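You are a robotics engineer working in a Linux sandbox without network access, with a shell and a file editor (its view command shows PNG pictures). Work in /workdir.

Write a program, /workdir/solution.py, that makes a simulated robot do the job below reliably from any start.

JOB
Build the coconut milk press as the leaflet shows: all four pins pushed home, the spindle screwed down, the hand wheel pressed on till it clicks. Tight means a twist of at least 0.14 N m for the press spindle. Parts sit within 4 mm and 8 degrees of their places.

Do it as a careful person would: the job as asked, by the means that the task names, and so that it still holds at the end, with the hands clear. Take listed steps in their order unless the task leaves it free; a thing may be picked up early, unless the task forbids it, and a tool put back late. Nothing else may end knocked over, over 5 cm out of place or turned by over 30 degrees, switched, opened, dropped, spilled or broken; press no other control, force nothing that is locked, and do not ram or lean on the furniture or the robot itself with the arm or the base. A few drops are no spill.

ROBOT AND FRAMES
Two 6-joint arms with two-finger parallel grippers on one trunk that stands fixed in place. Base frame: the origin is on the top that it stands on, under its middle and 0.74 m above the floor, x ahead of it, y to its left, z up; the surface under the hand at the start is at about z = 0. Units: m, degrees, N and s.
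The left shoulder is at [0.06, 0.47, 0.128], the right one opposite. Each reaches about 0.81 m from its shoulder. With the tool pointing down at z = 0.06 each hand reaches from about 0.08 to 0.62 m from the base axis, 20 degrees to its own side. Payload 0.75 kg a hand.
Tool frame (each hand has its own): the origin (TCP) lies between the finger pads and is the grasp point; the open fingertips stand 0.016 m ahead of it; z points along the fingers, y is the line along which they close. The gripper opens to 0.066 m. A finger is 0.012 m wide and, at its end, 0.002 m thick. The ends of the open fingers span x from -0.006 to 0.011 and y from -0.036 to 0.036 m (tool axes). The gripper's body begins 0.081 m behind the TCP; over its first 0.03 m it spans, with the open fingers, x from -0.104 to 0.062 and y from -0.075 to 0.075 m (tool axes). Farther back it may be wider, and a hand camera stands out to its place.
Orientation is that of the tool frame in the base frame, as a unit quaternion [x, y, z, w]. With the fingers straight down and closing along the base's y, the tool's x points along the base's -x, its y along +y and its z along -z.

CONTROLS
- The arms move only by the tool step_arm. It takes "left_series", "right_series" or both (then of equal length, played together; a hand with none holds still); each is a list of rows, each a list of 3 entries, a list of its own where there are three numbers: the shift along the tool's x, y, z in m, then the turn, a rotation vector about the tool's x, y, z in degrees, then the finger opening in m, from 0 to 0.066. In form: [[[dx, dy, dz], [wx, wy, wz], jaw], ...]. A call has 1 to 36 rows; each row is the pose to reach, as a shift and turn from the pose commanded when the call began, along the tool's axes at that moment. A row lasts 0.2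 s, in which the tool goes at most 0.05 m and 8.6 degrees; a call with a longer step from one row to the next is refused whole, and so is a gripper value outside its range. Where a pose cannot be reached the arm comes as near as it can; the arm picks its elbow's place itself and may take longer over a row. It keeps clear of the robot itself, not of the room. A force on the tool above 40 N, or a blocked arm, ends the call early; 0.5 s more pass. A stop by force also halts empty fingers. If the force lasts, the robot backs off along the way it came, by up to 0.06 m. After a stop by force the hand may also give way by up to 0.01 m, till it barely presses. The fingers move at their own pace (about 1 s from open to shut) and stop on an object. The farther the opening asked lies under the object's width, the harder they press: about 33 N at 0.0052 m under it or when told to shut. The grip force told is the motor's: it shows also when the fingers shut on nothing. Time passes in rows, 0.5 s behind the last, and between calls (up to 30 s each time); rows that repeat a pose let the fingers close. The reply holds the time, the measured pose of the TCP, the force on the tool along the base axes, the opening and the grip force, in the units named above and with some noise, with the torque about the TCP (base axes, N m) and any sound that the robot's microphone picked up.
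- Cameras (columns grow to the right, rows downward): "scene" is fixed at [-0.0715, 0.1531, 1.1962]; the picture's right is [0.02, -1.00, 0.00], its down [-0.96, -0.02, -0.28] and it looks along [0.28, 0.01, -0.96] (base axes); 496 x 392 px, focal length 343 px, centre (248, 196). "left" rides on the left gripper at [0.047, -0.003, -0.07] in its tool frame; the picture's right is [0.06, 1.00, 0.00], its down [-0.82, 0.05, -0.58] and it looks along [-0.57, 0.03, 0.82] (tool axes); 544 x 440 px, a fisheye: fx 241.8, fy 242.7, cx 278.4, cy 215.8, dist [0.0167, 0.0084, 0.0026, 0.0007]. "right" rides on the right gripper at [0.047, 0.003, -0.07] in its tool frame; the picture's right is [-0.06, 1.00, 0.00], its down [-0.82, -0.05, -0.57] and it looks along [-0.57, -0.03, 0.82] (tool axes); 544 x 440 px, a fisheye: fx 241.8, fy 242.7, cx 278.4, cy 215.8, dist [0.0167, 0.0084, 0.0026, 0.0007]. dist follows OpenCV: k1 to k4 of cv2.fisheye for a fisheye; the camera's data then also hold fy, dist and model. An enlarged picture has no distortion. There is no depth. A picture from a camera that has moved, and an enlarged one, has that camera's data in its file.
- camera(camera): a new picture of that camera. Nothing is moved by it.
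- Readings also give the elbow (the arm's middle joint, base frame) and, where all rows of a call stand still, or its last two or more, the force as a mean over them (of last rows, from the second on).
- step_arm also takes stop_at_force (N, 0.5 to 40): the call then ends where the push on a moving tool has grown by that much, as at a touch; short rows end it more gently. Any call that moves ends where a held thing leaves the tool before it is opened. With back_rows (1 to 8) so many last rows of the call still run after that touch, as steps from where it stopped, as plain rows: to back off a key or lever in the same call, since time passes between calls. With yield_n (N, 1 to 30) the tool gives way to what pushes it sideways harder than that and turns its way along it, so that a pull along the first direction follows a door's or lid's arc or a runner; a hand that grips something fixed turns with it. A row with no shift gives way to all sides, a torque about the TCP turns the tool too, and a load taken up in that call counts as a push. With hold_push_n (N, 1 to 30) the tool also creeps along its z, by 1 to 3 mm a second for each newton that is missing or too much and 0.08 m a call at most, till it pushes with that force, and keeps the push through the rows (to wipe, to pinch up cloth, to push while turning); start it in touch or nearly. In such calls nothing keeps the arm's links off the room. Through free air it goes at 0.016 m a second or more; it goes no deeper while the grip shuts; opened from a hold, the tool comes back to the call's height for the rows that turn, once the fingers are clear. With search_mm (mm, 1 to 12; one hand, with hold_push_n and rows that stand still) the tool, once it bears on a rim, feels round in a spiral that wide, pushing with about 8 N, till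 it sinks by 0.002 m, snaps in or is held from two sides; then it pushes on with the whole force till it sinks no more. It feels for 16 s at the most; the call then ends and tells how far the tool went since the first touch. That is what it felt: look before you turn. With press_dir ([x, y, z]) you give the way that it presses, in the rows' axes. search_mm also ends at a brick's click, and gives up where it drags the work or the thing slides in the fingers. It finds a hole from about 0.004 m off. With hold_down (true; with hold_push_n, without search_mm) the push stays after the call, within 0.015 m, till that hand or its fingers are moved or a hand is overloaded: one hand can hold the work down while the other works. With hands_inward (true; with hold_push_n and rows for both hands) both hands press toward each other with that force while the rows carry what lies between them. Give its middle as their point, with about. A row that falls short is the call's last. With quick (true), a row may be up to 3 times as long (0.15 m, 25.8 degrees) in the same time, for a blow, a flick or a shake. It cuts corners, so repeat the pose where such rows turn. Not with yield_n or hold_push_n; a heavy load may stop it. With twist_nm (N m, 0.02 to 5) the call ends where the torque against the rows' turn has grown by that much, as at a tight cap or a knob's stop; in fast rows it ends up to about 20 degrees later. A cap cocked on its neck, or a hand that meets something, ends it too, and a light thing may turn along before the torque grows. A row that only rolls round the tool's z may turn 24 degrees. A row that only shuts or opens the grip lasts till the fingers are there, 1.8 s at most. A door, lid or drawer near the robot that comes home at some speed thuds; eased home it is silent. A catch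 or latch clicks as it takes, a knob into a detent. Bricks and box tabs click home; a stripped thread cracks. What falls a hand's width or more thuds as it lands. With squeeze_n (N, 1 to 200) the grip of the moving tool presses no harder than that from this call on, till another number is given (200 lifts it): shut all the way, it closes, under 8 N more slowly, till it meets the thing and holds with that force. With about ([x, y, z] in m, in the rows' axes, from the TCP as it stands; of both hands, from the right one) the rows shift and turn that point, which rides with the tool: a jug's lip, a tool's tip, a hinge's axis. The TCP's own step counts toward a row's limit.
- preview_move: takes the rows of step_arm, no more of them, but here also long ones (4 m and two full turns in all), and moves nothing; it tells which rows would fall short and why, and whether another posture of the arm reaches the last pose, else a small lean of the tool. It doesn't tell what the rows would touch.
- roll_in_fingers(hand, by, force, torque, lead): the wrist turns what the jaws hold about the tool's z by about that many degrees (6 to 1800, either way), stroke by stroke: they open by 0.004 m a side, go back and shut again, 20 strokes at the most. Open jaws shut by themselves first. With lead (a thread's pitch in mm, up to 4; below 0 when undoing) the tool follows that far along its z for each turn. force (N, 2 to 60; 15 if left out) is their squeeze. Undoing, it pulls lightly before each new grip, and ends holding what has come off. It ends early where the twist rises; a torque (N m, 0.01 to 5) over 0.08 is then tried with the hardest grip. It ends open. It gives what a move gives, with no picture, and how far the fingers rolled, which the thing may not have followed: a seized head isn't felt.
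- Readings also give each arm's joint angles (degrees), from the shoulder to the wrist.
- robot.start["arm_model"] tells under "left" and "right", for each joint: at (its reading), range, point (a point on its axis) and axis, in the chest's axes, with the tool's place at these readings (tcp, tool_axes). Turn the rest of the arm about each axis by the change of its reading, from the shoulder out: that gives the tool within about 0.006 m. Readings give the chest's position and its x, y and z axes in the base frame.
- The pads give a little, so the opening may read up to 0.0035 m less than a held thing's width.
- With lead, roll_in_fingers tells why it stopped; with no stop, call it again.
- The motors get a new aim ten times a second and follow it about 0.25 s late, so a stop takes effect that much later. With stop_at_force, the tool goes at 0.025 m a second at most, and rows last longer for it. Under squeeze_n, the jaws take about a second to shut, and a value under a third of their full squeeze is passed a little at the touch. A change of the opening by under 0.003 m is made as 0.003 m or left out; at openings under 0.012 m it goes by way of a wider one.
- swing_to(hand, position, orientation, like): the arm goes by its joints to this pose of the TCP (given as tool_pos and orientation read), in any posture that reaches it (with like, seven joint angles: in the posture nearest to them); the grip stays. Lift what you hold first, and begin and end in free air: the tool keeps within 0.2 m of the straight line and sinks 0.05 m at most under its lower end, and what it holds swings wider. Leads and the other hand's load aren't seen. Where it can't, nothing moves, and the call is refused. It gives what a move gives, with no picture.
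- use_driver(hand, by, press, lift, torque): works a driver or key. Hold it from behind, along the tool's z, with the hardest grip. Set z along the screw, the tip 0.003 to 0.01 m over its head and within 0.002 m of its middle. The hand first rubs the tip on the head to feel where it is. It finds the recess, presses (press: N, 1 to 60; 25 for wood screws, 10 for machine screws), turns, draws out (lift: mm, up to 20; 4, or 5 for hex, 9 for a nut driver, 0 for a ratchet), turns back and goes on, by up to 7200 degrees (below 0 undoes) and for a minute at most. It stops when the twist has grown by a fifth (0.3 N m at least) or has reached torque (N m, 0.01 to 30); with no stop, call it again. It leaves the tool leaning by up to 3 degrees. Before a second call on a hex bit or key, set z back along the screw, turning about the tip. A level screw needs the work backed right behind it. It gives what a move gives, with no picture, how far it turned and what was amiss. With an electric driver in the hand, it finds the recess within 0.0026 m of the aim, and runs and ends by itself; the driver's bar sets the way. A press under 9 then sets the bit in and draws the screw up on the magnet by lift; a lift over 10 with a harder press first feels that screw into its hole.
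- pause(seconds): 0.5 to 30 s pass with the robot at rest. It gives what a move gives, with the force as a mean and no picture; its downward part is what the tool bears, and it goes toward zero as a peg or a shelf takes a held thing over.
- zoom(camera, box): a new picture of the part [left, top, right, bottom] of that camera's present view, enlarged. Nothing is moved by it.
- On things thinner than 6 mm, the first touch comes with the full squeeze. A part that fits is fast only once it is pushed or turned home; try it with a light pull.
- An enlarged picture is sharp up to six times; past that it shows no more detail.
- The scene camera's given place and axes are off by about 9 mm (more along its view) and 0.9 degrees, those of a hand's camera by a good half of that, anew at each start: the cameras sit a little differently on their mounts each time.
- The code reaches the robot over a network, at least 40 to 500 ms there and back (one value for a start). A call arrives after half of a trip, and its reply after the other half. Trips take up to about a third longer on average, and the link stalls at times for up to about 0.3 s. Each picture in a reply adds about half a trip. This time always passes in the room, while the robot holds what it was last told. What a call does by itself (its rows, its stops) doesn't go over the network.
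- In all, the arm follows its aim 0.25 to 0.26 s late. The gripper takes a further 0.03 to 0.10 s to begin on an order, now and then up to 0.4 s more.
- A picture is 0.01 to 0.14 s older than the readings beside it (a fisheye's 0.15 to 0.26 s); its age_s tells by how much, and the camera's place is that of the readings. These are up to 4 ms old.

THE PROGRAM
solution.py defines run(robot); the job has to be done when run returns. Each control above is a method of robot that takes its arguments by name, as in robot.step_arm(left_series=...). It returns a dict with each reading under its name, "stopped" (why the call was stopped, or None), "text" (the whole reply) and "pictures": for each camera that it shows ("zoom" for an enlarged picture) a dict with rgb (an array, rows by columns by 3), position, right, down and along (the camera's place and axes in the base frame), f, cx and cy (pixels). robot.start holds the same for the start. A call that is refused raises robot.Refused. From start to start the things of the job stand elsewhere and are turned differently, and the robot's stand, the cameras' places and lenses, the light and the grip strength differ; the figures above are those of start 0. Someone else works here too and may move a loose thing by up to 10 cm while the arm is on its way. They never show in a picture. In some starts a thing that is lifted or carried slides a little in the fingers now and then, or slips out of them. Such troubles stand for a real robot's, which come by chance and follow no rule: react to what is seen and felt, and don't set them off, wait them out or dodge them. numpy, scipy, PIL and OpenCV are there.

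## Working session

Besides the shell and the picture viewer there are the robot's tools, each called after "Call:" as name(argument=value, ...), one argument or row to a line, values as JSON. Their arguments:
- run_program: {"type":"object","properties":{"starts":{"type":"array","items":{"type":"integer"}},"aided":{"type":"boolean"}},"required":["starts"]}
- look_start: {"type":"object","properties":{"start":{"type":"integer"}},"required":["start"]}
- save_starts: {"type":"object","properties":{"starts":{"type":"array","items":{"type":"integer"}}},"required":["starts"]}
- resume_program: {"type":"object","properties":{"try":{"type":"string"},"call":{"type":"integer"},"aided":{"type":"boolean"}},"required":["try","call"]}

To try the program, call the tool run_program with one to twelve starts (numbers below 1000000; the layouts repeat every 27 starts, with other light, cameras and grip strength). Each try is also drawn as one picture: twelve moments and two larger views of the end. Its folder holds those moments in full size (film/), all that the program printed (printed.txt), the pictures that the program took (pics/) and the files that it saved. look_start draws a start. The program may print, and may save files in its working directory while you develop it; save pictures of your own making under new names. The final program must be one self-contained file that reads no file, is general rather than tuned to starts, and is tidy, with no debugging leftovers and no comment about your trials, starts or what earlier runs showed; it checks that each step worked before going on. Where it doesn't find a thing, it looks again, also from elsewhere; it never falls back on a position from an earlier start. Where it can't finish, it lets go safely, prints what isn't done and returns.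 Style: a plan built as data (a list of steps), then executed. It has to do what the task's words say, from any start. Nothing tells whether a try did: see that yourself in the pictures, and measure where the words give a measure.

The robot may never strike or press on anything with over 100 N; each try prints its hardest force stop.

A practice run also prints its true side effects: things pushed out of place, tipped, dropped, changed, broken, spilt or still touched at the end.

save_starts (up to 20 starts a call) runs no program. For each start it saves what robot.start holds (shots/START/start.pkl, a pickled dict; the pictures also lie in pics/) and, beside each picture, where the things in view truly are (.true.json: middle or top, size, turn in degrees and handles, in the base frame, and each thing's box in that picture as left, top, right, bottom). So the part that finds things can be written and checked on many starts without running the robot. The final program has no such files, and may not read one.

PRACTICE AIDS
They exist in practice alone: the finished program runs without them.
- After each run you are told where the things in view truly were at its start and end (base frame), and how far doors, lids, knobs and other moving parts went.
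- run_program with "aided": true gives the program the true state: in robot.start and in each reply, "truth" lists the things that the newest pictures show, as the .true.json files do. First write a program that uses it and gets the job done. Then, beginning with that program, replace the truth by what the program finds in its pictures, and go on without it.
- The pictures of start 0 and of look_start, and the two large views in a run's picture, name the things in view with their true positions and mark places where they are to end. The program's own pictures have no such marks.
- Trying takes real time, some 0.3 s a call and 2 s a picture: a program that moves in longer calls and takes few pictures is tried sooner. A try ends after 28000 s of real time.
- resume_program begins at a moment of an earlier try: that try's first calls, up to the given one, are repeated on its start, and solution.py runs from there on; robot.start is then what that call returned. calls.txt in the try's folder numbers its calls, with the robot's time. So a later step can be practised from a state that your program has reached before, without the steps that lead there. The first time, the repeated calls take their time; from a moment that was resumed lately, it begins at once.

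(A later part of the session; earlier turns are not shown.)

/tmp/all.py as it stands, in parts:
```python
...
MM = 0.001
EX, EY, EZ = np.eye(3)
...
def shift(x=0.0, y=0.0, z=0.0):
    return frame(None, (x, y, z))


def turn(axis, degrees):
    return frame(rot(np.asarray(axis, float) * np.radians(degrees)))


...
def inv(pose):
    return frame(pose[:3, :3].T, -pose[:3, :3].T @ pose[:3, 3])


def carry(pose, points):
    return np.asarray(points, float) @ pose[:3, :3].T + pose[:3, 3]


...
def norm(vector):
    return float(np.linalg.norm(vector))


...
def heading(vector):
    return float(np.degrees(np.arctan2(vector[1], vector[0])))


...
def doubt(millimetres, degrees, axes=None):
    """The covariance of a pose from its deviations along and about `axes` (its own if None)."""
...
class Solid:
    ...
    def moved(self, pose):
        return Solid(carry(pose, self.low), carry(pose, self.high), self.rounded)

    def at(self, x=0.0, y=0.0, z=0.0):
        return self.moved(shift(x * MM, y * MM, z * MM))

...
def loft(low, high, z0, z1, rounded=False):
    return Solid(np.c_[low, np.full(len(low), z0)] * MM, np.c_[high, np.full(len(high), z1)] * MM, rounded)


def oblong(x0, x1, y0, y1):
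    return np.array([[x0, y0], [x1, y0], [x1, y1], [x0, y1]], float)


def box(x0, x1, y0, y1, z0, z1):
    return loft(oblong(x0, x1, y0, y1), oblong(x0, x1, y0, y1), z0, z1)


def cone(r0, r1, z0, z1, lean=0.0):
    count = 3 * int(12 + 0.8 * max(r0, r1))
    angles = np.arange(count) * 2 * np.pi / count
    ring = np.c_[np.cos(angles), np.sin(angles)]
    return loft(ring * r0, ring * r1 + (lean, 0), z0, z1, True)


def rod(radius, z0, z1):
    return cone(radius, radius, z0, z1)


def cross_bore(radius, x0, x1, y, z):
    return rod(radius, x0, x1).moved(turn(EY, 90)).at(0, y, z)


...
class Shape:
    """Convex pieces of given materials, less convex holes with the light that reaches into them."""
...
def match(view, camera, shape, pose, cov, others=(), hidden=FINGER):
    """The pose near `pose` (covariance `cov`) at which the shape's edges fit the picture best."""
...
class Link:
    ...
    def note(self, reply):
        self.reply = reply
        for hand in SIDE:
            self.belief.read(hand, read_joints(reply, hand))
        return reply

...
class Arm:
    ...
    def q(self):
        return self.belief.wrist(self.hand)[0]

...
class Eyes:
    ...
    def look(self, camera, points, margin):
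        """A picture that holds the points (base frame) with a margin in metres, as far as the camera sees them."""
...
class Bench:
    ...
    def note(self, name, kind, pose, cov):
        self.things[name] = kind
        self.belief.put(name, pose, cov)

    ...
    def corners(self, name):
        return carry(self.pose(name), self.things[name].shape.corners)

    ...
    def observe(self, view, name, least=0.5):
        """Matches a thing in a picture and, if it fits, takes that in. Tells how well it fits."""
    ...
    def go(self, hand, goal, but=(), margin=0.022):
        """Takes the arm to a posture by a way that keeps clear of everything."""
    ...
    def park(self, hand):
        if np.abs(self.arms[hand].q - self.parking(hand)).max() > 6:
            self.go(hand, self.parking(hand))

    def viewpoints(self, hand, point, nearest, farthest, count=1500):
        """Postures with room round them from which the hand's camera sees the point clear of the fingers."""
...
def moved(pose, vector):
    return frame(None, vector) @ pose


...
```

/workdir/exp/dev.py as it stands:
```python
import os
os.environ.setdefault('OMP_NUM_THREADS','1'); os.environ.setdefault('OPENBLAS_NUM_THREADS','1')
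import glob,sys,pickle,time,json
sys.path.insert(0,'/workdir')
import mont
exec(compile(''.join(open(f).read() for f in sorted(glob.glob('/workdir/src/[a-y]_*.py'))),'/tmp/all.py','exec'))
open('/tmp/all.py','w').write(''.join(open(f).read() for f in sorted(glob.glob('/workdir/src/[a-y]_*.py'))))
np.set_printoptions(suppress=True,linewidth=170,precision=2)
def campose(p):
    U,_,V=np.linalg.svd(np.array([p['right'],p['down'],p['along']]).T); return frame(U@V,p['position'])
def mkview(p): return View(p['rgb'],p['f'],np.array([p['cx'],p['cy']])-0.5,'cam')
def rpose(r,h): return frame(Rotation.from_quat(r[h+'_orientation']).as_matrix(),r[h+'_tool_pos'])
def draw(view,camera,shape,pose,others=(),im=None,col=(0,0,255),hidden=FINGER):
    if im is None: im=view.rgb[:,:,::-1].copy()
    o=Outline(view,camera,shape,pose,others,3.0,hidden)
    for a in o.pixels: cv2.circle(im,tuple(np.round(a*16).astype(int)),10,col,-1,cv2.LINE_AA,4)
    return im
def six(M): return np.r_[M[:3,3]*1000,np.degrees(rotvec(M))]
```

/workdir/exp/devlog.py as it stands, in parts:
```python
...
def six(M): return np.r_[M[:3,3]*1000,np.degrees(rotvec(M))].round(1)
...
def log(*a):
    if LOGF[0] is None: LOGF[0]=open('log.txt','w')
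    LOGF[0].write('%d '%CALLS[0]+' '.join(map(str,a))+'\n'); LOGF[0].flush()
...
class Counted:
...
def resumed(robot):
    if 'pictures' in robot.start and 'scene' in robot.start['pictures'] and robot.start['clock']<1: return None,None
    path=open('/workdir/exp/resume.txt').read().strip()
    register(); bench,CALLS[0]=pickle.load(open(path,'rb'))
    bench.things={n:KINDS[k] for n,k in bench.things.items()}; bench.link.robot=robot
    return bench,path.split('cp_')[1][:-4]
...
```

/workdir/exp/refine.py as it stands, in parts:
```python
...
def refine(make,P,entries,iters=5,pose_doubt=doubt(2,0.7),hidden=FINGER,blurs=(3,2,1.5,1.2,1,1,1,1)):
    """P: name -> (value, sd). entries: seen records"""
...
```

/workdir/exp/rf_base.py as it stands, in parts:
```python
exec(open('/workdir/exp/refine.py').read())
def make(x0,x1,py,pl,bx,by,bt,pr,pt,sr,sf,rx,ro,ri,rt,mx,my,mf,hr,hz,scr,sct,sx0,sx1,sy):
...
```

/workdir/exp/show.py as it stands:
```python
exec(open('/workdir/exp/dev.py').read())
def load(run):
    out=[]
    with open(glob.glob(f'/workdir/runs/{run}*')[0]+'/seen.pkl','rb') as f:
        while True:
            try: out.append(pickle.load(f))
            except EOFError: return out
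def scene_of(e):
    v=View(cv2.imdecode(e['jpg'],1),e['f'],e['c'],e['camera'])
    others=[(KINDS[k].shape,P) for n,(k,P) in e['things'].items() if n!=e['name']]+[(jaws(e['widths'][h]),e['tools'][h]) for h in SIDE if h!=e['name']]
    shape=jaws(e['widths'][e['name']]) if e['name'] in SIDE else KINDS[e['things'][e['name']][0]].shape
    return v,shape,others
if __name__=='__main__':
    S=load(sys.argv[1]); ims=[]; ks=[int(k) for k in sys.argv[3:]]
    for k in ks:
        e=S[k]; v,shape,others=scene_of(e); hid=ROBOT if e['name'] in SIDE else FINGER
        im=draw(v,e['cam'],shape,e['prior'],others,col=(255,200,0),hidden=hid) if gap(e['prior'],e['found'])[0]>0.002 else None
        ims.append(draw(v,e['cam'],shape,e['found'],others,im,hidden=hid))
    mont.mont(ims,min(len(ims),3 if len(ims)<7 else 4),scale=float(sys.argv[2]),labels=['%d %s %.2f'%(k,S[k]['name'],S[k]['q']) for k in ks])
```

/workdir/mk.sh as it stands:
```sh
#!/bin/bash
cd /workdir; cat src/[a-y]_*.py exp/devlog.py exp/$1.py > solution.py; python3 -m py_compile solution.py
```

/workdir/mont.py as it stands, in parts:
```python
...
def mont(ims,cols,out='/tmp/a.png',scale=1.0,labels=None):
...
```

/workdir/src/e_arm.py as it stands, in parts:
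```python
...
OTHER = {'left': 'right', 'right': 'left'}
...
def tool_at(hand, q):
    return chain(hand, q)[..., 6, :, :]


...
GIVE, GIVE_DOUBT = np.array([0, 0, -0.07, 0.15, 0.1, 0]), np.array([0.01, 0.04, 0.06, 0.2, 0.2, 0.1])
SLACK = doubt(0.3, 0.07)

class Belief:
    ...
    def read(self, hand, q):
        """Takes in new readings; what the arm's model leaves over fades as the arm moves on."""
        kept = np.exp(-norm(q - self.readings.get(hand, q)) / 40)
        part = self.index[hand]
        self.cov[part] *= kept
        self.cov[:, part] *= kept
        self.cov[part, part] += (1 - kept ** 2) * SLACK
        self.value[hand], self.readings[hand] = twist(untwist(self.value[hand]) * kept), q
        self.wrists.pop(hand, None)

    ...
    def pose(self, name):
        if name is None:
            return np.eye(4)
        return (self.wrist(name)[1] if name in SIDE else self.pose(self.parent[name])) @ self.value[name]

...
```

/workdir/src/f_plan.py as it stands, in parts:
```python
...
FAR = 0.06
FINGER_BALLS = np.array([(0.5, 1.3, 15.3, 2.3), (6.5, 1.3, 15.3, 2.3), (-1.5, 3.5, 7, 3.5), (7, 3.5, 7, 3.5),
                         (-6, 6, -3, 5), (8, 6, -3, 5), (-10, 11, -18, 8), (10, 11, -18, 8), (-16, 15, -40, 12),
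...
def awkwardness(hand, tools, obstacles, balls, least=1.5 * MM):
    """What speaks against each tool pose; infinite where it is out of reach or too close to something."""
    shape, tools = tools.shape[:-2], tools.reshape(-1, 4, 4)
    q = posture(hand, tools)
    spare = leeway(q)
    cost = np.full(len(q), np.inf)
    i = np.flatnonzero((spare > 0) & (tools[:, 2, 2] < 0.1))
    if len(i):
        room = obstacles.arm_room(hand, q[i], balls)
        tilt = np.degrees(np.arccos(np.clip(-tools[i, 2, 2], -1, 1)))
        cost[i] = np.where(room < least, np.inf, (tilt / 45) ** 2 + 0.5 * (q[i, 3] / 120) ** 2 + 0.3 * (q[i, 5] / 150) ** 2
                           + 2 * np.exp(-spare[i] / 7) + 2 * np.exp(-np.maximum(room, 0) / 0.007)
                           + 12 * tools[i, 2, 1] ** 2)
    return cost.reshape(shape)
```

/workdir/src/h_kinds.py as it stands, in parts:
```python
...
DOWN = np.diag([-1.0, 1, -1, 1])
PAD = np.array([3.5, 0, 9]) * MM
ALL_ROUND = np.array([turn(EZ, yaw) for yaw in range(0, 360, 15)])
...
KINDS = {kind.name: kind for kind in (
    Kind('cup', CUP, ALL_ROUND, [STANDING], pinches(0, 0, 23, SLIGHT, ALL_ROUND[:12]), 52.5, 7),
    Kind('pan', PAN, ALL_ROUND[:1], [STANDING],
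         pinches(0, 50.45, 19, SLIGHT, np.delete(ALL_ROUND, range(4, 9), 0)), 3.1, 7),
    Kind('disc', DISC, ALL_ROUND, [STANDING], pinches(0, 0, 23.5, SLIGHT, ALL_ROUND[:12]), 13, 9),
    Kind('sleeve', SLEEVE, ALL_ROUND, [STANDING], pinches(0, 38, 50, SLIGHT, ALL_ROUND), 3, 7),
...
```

View /tmp/a.png

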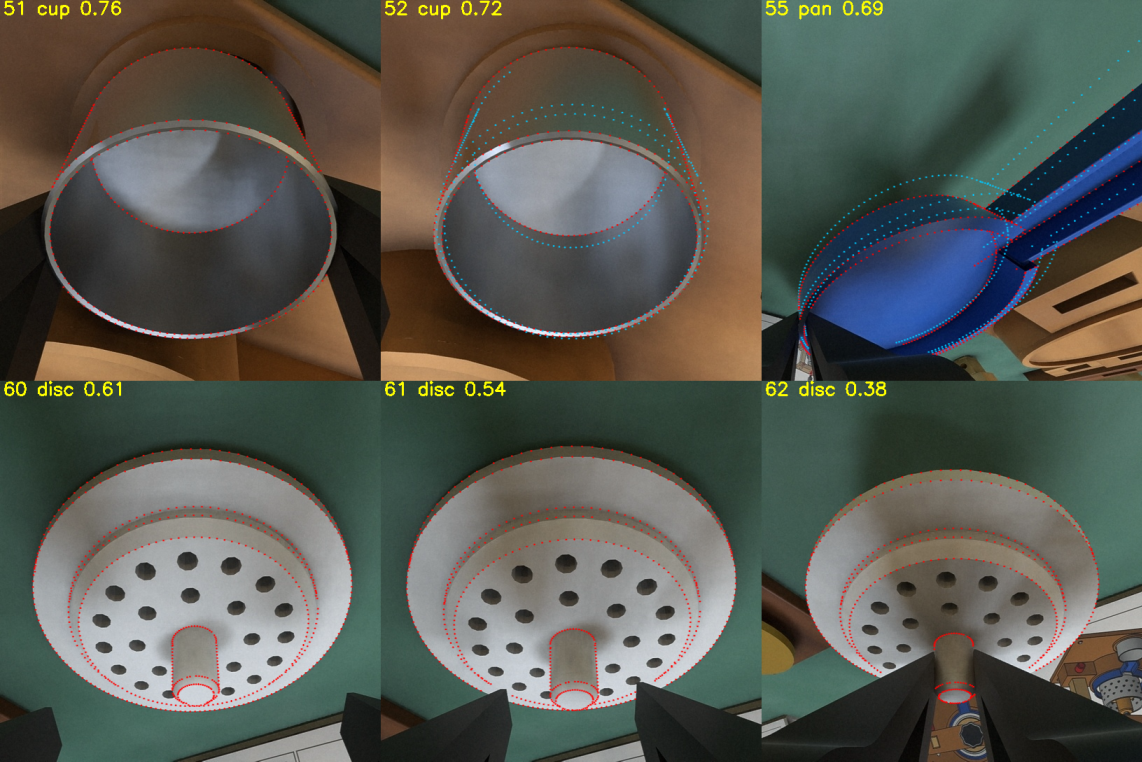

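```bash
cd /workdir && python3 - <<'E'
def sub(f,a,b,c=1):
    s=open(f).read(); assert a in s,(f,a); open(f,'w').write(s.replace(a,b) if c==0 else s.replace(a,b,c))
sub('src/e_arm.py','SLACK = doubt(0.3, 0.07)','SLACK = doubt(0.55, 0.13)')
sub('src/e_arm.py','self.readings.get(hand, q)) / 40)','self.readings.get(hand, q)) / 35)')
sub('src/h_kinds.py','PAD = np.array([3.5, 0, 9]) * MM','PAD = np.array([0, 0, 9]) * MM')
sub('src/f_plan.py','''[(0.5, 1.3, 15.3, 2.3), (6.5, 1.3, 15.3, 2.3), (-1.5, 3.5, 7, 3.5), (7, 3.5, 7, 3.5),''','''[(-3.7, 1.3, 15, 2.3), (6.5, 1.3, 15, 2.3), (-3, 3.5, 7, 3.5), (7, 3.5, 7, 3.5),''')
sub('src/f_plan.py','''                           + 12 * tools[i, 2, 1] ** 2)''','''                           + 5 * np.exp((22 - q[i, 2]) / 16) + 12 * tools[i, 2, 1] ** 2)''')
E
cat > exp/r2.py <<'E'


def run(robot):
    robot=Counted(robot)
    bench,tag=resumed(robot)
    P=bench.pose('pin1'); mid=(P[:3,3]+bench.pose('pin2')[:3,3])/2
    bench.note('rest',KINDS['rest'],shift(mid[0],mid[1])@turn(EZ,heading(P[:3,2]))@shift(-0.0),doubt(np.array([6,3,0.3]),np.array([.1,.1,2])))
    for name in ('cup','pan','disc','sleeve','plunger','upright1','beam','holder','wheel','spindle','rest'):
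        mid=carry(bench.pose(name),bench.things[name].shape.middle); hand='left' if mid[1]>0.05 else 'right'
        bench.park(OTHER[hand]); r=bench.things[name].shape.radius
        Q,cost=bench.viewpoints(hand,mid,0.12+0.5*r,0.15+r)
        Q=Q[np.argsort(cost)[:len(cost)*3//4]]; used=[]
        for k in range(5):
            C=(tool_at(hand,Q)@bench.belief.value[hand,'camera'])[:,:3,3]
            i=0 if not used else np.linalg.norm(C[:,None]-C[used],axis=2).min(1).argmax(); used.append(i)
            try: bench.go(hand,Q[i])
            except Trouble as e: log(e); continue
            v=bench.eyes.look(hand,bench.corners(name),0.012 if name!='spindle' else 0.04)
            bench.observe(v,name,0.45)
E
./mk.sh r2; echo /workdir/runs/014_start1/cp_cal.pkl > exp/resume.txt
```

```text
(no output)
```

Call:
resume_program(
  try="014_start1",
  call=69,
)

```text
start 1: the program ran to its end; ended at 647 s after 128 calls; force stops 0; side effects: none; picture: runs/015_start1/film.png
truly, at the start (base frame, m): steel cup middle [0.317, -0.297, 0.017], turned 131.0 degrees; spouted drip pan middle [0.429, -0.122, 0.011], turned -93.0 degrees; drain disc middle [0.453, -0.27, 0.015], turned -27.0 degrees; perforated sleeve middle [0.243, -0.152, 0.029], turned -3.0 degrees; wooden plunger middle [0.442, 0.534, 0.035], turned -132.0 degrees; pine upright middle [0.513, 0.145, 0.086], turned -172.0 degrees; pine upright middle [0.297, 0.467, 0.086], turned -169.0 degrees; cross beam middle [0.349, 0.251, 0.016], turned -1.0 degrees; cross pin middle [0.264, 0.418, 0.014], turned -88.0 degrees; cross pin middle [0.265, 0.382, 0.014], turned -88.0 degrees; cross pin middle [0.267, 0.346, 0.014], turned -88.0 degrees; cross pin middle [0.268, 0.31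, 0.014], turned -88.0 degrees; press spindle middle [0.591, 0.291, 0.013], turned -23.0 degrees; hand wheel middle [0.149, 0.342, 0.015], turned -87.0 degrees; steel spindle middle [0.385, -0.545, 0.085], turned -90.0 degrees; brass back plate middle [0.435, -0.395, 0.02], turned 0.0 degrees
truly, at the end (base frame, m): steel cup middle [0.317, -0.297, 0.017], turned 131.0 degrees; spouted drip pan middle [0.429, -0.122, 0.011], turned -93.0 degrees; drain disc middle [0.453, -0.27, 0.015], turned -27.0 degrees; perforated sleeve middle [0.243, -0.152, 0.029], turned -3.0 degrees; wooden plunger middle [0.442, 0.534, 0.035], turned -132.0 degrees; pine upright middle [0.513, 0.145, 0.086], turned -172.0 degrees; pine upright middle [0.297, 0.467, 0.086], turned -169.0 degrees; cross beam middle [0.349, 0.251, 0.016], turned -1.0 degrees; cross pin middle [0.264, 0.418, 0.014], turned -88.0 degrees; cross pin middle [0.265, 0.382, 0.014], turned -88.0 degrees; cross pin middle [0.267, 0.346, 0.014], turned -88.0 degrees; cross pin middle [0.268, 0.31, 0.014], turned -88.0 degrees; press spindle middle [0.591, 0.291, 0.013], turned -23.0 degrees; hand wheel middle [0.149, 0.342, 0.015], turned -87.0 degrees; pin rest middle [0.265, 0.364, 0.01], turned -88.0 degrees; coconut candy carton middle [0.215, 0.595, 0.016], turned -2.0 degrees
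truly, parts that move: brown mailer right inner wall turns from 90 (shut) to 0 (open) degrees: 0 at the start, 0 to 0 on the way, 0 at the end; brown mailer right wall top turns from 90 (shut) to 0 (open) degrees: 0 at the start, 0 to 0 on the way, 0 at the end; brown mailer right lid wing turns from 90 (shut) to 0 (open) degrees: 0 at the start, 0 to 0 on the way, 0 at the end
```

```bash
cd /workdir && grep see# runs/015*/log.txt | awk '{printf "%s %s %s %s| ", $2,$4,$5,$7}' | sed 's/see#//g'; python3 exp/show.py 015 0.7 11 12 16 17 21 22 41 42 46 47 51 52
```

```text
0 cup q0.76 s3.3| 1 cup q0.68 s2.6| 2 cup q0.72 s2.8| 3 cup q0.69 s2.3| 4 cup q0.61 s1.0| 5 pan q0.71 s2.0| 6 pan q0.76 s2.4| 7 pan q0.67 s2.2| 8 pan q0.75 s2.1| 9 pan q0.75 s1.8| 10 disc q0.60 s2.2| 11 disc q0.48 s2.0| 12 disc q0.60 s1.4| 13 disc q0.60 s1.6| 14 disc q0.57 s0.7| 15 sleeve q0.84 s1.7| 16 sleeve q0.77 s1.6| 17 sleeve q0.75 s1.9| 18 sleeve q0.69 s1.1| 19 sleeve q0.77 s2.4| 20 plunger q0.71 s5.3| 21 plunger q0.77 s3.6| 22 plunger q0.77 s1.8| 23 plunger q0.67 s3.2| 24 plunger q0.77 s2.3| 25 upright1 q0.69 s3.6| 26 upright1 q0.60 s4.1| 27 upright1 q0.59 s4.0| 28 upright1 q0.60 s4.4| 29 upright1 q0.52 s1.9| 30 beam q0.80 s2.0| 31 beam q0.82 s1.6| 32 beam q0.84 s3.1| 33 beam q0.85 s2.1| 34 beam q0.85 s2.3| 35 holder q0.79 s2.0| 36 holder q0.71 s1.3| 37 holder q0.85 s2.1| 38 holder q0.88 s3.8| 39 holder q0.86 s2.6| 40 wheel q0.67 s0.6| 41 wheel q0.54 s1.6| 42 wheel q0.49 s1.6| 43 wheel q0.56 s1.4| 44 wheel q0.54 s0.8| 45 spindle q0.09 s0.6| 46 spindle q0.08 s0.6| 47 spindle q0.08 s0.6| 48 spindle q0.14 s0.6| 49 spindle q0.09 s1.0| 50 rest q0.67 s2.3| 51 rest q0.61 s2.2| 52 rest q0.65 s2.3| 53 rest q0.49 s1.6| 54 rest q0.59 s1.5| 
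```

View /tmp/a.png

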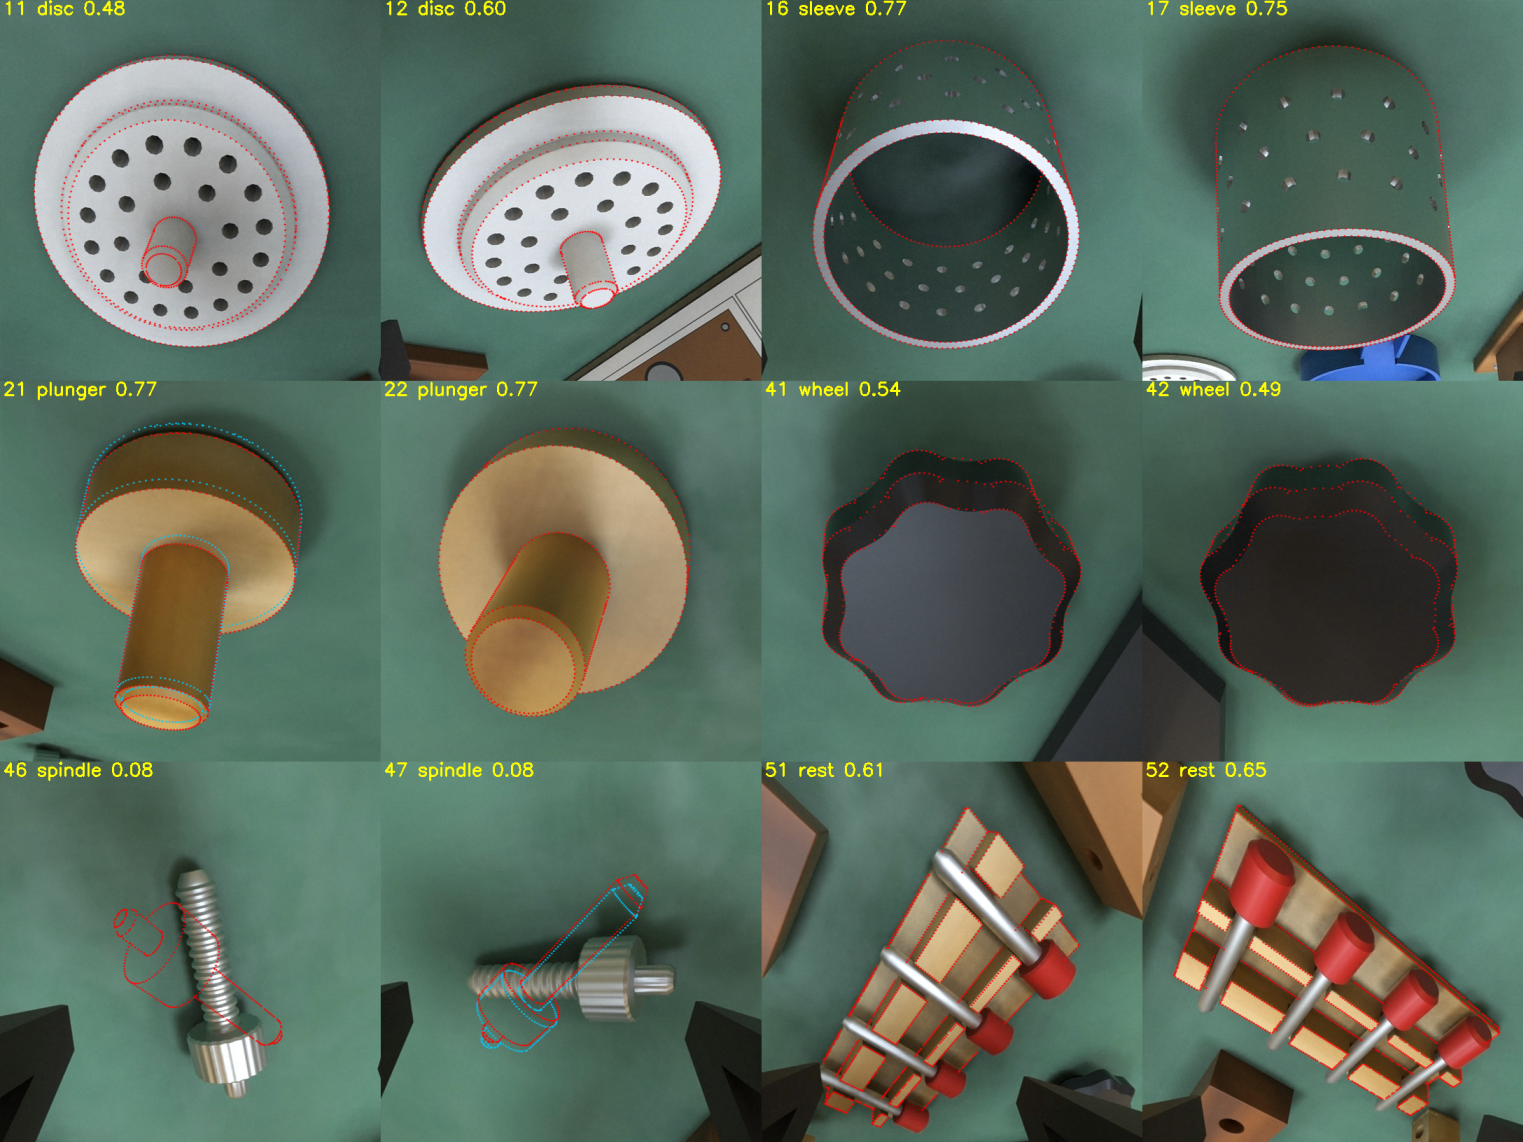

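```bash
cd /workdir && cat > exp/rf_parts.py <<'E'
exec(open('/workdir/exp/refine.py').read())
R=load('015'); which=sys.argv[1].split(',')
def ent(n): return [e for e in R if e['name']==n]
def PP(fixed=(),**k): return {n:(v,0.03 if n in fixed else 1.0) for n,v in k.items()}
ims=[]
def go(n,make,P,E=None,ks=(0,1),**kw):
    if n not in which: return
    print(n); S,V=refine(make,P,E or ent(n),6,**kw); ims.extend(draw(V[k][0],V[k][1],S,V[k][2],V[k][3]) for k in ks)
go('cup',lambda r0,r1,h,i0,i1,f:Shape([(STEEL,cone(r0,r1,0,h))],[(1.0,cone(i0,i1,f,h))]),PP(('r1',),r0=25,r1=27,h=34,i0=23.5,i1=25.45,f=1.5))
go('pan',lambda r,h,ri,f,sx,sy,s0,s1,si,sf:Shape([(BLUE,rod(r,0,h)),(BLUE,box(sx,-47.6,-sy,sy,s0,s1))],[(0.9,rod(ri,f,h)),(0.9,box(sx,-40,-si,si,sf,h))]),PP(('r',),r=52,h=22,ri=48.9,f=6.8,sx=-83.5,sy=12.85,s0=5,s1=17.7,si=10.4,sf=6.5))
go('disc',lambda r,z0,z1,b,z2,b1,z3,s,z4,s1,z5:Shape([(WHITE,rod(r,z0,z1)),(WHITE,rod(b,z1,z2)),(WHITE,cone(b,b1,z2,z3)),(WHITE,rod(s,z3,z4)),(WHITE,cone(s,s1,z4,z5))]),PP(('r','z5'),r=45.5,z0=1.5,z1=5,b=36,z2=8,b1=33,z3=11,s=6.5,z4=28.5,s1=5,z5=30))
go('sleeve',lambda r,h,ri:Shape([(STEEL,rod(r,0,h))],[(0.7,rod(ri,0,h))]),PP(('r',),r=39.5,h=58,ri=36.45))
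go('plunger',lambda r0,z0,r,z1,s,z2,s1,z3:Shape([(PINE,cone(r0,r,0,z0)),(PINE,rod(r,z0,z1)),(PINE,rod(s,z1,z2)),(PINE,cone(s,s1,z2,z3))]),PP(('r','z3'),r0=33,z0=2,r=35,z1=21,s=14,z2=68,s1=12,z3=70))
def up(bx,by,tx,ty,t,c,cz,hr,hz):
    full,cut=oblong(-tx,tx,-ty,ty),oblong(c-tx,tx-c,c-ty,ty-c)
    return Shape([(PINE,box(-bx,bx,-by,by,t,172-t)),(PINE,loft(cut,full,0,cz)),(PINE,box(-tx,tx,-ty,ty,cz,t)),(PINE,box(-tx,tx,-ty,ty,172-t,172-cz)),(PINE,loft(full,cut,172-cz,172))],[(0.4,cross_bore(hr,-tx,tx,0,z)) for z in(hz,172-hz)])
go('upright1',up,PP(bx=13,by=14.9,tx=13,ty=9,t=30,c=2,cz=2,hr=4.3,hz=15),ks=(1,2,4))
def beam(bx,by,h,nr,nz,br,mx,my,hr,hz):
    holes=[]
    for y in(-90,90): holes+=[(0.5,box(-mx,mx,y-my,y+my,0,h)),(0.4,cross_bore(hr,-bx,-mx,y,hz)),(0.4,cross_bore(hr,mx,bx,y,hz))]
    return Shape([(WOOD,box(-bx,bx,-by,by,0,h)),(BRASS,rod(nr,h,nz))],[(0.2,rod(br,0,nz))]+holes)
go('beam',beam,PP(bx=25,by=115,h=29.8,nr=16,nz=32,br=7.3,mx=13.45,my=9.45,hr=4.35,hz=15))
go('holder',lambda x,y,h,r,hx,mx,my,x2:Shape([(TEAK,box(-x,x,-y,y,0,h))],[(0.5,rod(r,5,h).at(hx))]+[(0.5,box(a-mx,a+mx,-my,my,5,h)) for a in(0,x2)]),PP(('x',),x=82,y=24.9,h=28,r=7.9,hx=-55,mx=14.2,my=10.1,x2=55))
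def wheel(r,z0,z1,r1,lr,lx,lr1,ln):
    lobe=(rod(lr,z0,z1).at(lx),cone(lr,lr1,z1,30,ln).at(lx))
    return Shape([(BLACK,rod(13,0,z0)),(BLACK,rod(r,z0,z1)),(BLACK,cone(r,r1,z1,30))]+[(BLACK,p.moved(turn(EZ,45*k))) for k in range(8) for p in lobe])
go('wheel',wheel,PP(r=25.7,z0=16,z1=26.4,r1=22.1,lr=7.3,lx=20.7,lr1=6.3,ln=-2.9))
go('rest',lambda x1,y,p,a0,a1,b0,b1,t,g,gz:Shape([(PINE,box(0,x1,-y,y,0,p)),(PINE,box(a0,a1,-y,y,p,t)),(PINE,box(b0,b1,-y,y,p,t))],[(0.6,box(a0-1,b1+1,c-g,c+g,gz,t)) for c in(-54,-18,18,54)]),PP(x1=72,y=70,p=4,a0=24,a1=29.5,b0=48,b1=62,t=19,g=4.8,gz=10),ks=(1,2))
if 'pin' in which:
    E=[]
    for e in ent('rest'):
        for c in(-54,-18,18,54):
            f=dict(e); f['things']=dict(e['things']); f['things']['rest']=('rest',e['found'])
            for k,cc in enumerate((54,18,-18,-54)): f['things']['pin%d'%k]=('pin',e['found']@shift(-0.002,cc*MM,0.014)@turn(EY,90))
            f['name']='pin%d'%(54,18,-18,-54).index(c); v,shape,others=scene_of(f)
            m=match(v,f['cam'],shape,f['things'][f['name']][1],doubt(np.array([1,1,5]),np.array([1,1,.01])),others); f['found']=m.pose
            print('%.2f'%m.quality,six(inv(e['found'])@m.pose)[:3].round(1),end=' ')
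            if m.quality>0.4: E.append(f)
    go('pin',lambda r0,c,r,h,s,z,t,L:Shape([(RED,cone(r0,r,0,c)),(RED,rod(r,c,h)),(STEEL,rod(s,h,z)),(STEEL,cone(s,t,z,L))]),PP(('r',),r0=7.5,c=1.5,r=9,h=18.5,s=3.9,z=70,t=1.6,L=76),E,ks=(1,5,9))
if 'spindle' in which:
    E=ent('spindle'); e=E[0]; v,shape,others=scene_of(e); c=carry(e['prior'],shape.middle); best=None
    for yaw in range(0,360,15):
        P=shift(*c[:2])@turn(EZ,yaw)@KINDS['spindle'].rests[0]
        m=match(v,e['cam'],shape,P,doubt(np.array([4,4,1.5]),np.array([1,1,8]),inv(P)),others)
        if best is None or m.quality>best.quality: best=m
    for e in E:
        v,shape,others=scene_of(e); m=match(v,e['cam'],shape,best.pose,doubt(2,np.array([2,2,.01])),others); e['found']=m.pose; print(m.quality,m.pose[:3,2],m.pose[:3,3])
    go('spindle',lambda t0,t1,tz,r,z1,c,z2,s,z3,s1,L:Shape([(STEEL,cone(t0,t1,0,tz)),(STEEL,rod(r,tz,z1)),(STEEL,rod(c,z1,z2)),(STEEL,rod(s,z2,z3)),(STEEL,cone(s,s1,z3,L))]),PP(('L',),t0=3.3,t1=6,tz=5,r=6.3,z1=56,c=14.8,z2=72.5,s=4.6,z3=83.5,s1=3,L=86),E,ks=(1,2,3))
mont.mont(ims,3,scale=0.9,out='/tmp/%s.png'%sys.argv[2])
E
(python3 exp/rf_parts.py cup,pan,disc,sleeve,plunger,wheel b | grep -v "^[1-4] q" > /tmp/o1.txt &  python3 exp/rf_parts.py upright1,beam,holder,rest,pin,spindle c | grep -v "^[1-4] q" > /tmp/o2.txt; wait); cat /tmp/o1.txt /tmp/o2.txt; python3 -c "
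import cv2,numpy as np
a=cv2.imread('/tmp/c.png'); h=a.shape[0]//5; cv2.imwrite('/tmp/a.png',np.vstack([a[:h],a[3*h:]]))"
```

```text
cup
0 q 0.678 step 0.19
5 q 0.687 step 0.00
r0=25.11(0.08), r1=27.00(0.03), h=34.00(0.15), i0=23.50(0.06), i1=25.47(0.04), f=1.43(0.21)
pan
0 q 0.713 step 0.43
5 q 0.752 step 0.03
r=52.00(0.03), h=21.95(0.06), ri=48.88(0.03), f=6.85(0.06), sx=-83.85(0.07), sy=12.86(0.02), s0=5.60(0.13), s1=17.70(0.09), si=10.15(0.04), sf=6.76(0.09)
disc
0 q 0.578 step 1.19
5 q 0.631 step 0.05
r=45.50(0.03), z0=0.17(0.08), z1=4.97(0.06), b=36.07(0.03), z2=8.65(0.06), b1=32.97(0.03), z3=10.95(0.06), s=6.46(0.02), z4=28.19(0.08), s1=5.01(0.03), z5=30.00(0.03)
sleeve
0 q 0.760 step 0.09
5 q 0.764 step 0.00
r=39.50(0.03), h=58.02(0.10), ri=36.39(0.04)
plunger
0 q 0.710 step 1.26
5 q 0.752 step 0.11
r0=34.80(0.05), z0=1.93(0.97), r=35.00(0.03), z1=20.84(0.07), s=13.93(0.02), z2=67.98(0.06), s1=11.96(0.03), z3=70.00(0.03)
wheel
0 q 0.561 step 1.00
5 q 0.659 step 0.09
r=25.40(0.11), z0=15.60(0.17), z1=25.81(0.10), r1=22.24(0.11), lr=8.33(0.10), lx=19.64(0.13), lr1=7.55(0.20), ln=-3.22(0.24)
upright1
0 q 0.571 step 0.69
5 q 0.713 step 0.01
bx=12.59(0.03), by=14.67(0.03), tx=12.73(0.03), ty=8.87(0.02), t=30.64(0.06), c=1.77(0.03), cz=2.17(0.05), hr=4.54(0.05), hz=15.02(0.08)
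beam
0 q 0.815 step 0.25
5 q 0.829 step 0.00
bx=24.93(0.02), by=114.81(0.04), h=29.66(0.07), nr=15.96(0.03), nz=31.86(0.09), br=7.31(0.04), mx=13.44(0.03), my=9.45(0.02), hr=4.47(0.11), hz=15.05(0.17)
holder
0 q 0.793 step 0.15
5 q 0.813 step 0.01
x=82.00(0.03), y=24.86(0.02), h=27.79(0.07), r=7.87(0.03), hx=-55.08(0.05), mx=14.14(0.03), my=10.12(0.02), x2=55.04(0.05)
rest
0 q 0.539 step 0.88
5 q 0.628 step 0.13
x1=72.28(0.06), y=69.89(0.04), p=6.06(0.08), a0=23.64(0.04), a1=29.37(0.05), b0=47.64(0.05), b1=61.45(0.06), t=21.04(0.10), g=4.74(0.02), gz=10.12(0.34)
0.34 [  0.1 -54.1  14. ] 0.46 [  0.2 -18.3  12.4] 0.48 [ 0.2 18.1 12.1] 0.29 [ 0.2 54.2 12.9] 0.49 [  1.1 -54.   13.9] 0.47 [  0.3 -17.7  13.1] 0.43 [ 0.5 18.4 13.4] 0.48 [ 0.5 54.5 13.9] 0.52 [  0.9 -53.9  12.2] 0.55 [  1.2 -17.3  12. ] 0.45 [ 0.6 18.7 13.2] 0.37 [ 0.  54.7 13.7] 0.55 [  0.3 -53.8  12.7] 0.43 [ -1.  -18.1  13.8] 0.31 [ 0.5 18.3 13.6] 0.26 [ 0.  54.3 13.7] 0.47 [ -0.  -54.6  13.4] 0.50 [  0.3 -18.5  13. ] 0.55 [ 1.2 17.5 12. ] 0.58 [ 1.2 54.3 12. ] pin
0 q 0.417 step 1.27
5 q 0.637 step 0.07
r0=6.80(0.04), c=1.97(0.03), r=8.91(0.02), h=20.03(0.06), s=4.08(0.02), z=71.55(0.41), t=2.46(0.11), L=76.94(0.20)
0.4144292337593467 [-0.85 -0.49  0.17] [0.62 0.31 0.01]
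0.4080501612622873 [-0.85 -0.5   0.14] [0.62 0.31 0.01]
0.38691054097681943 [-0.85 -0.5   0.15] [0.62 0.31 0.01]
0.38980255164394106 [-0.84 -0.53  0.15] [0.62 0.31 0.01]
0.40833356529177045 [-0.85 -0.5   0.15] [0.62 0.31 0.01]
spindle
0 q 0.376 step 0.24
5 q 0.423 step 0.03
t0=3.49(0.21), t1=6.33(0.14), tz=4.89(0.12), r=6.30(0.04), z1=56.02(0.09), c=14.91(0.06), z2=72.28(0.08), s=4.48(0.06), z3=83.51(0.33), s1=3.35(0.08), L=86.00(0.03)
```

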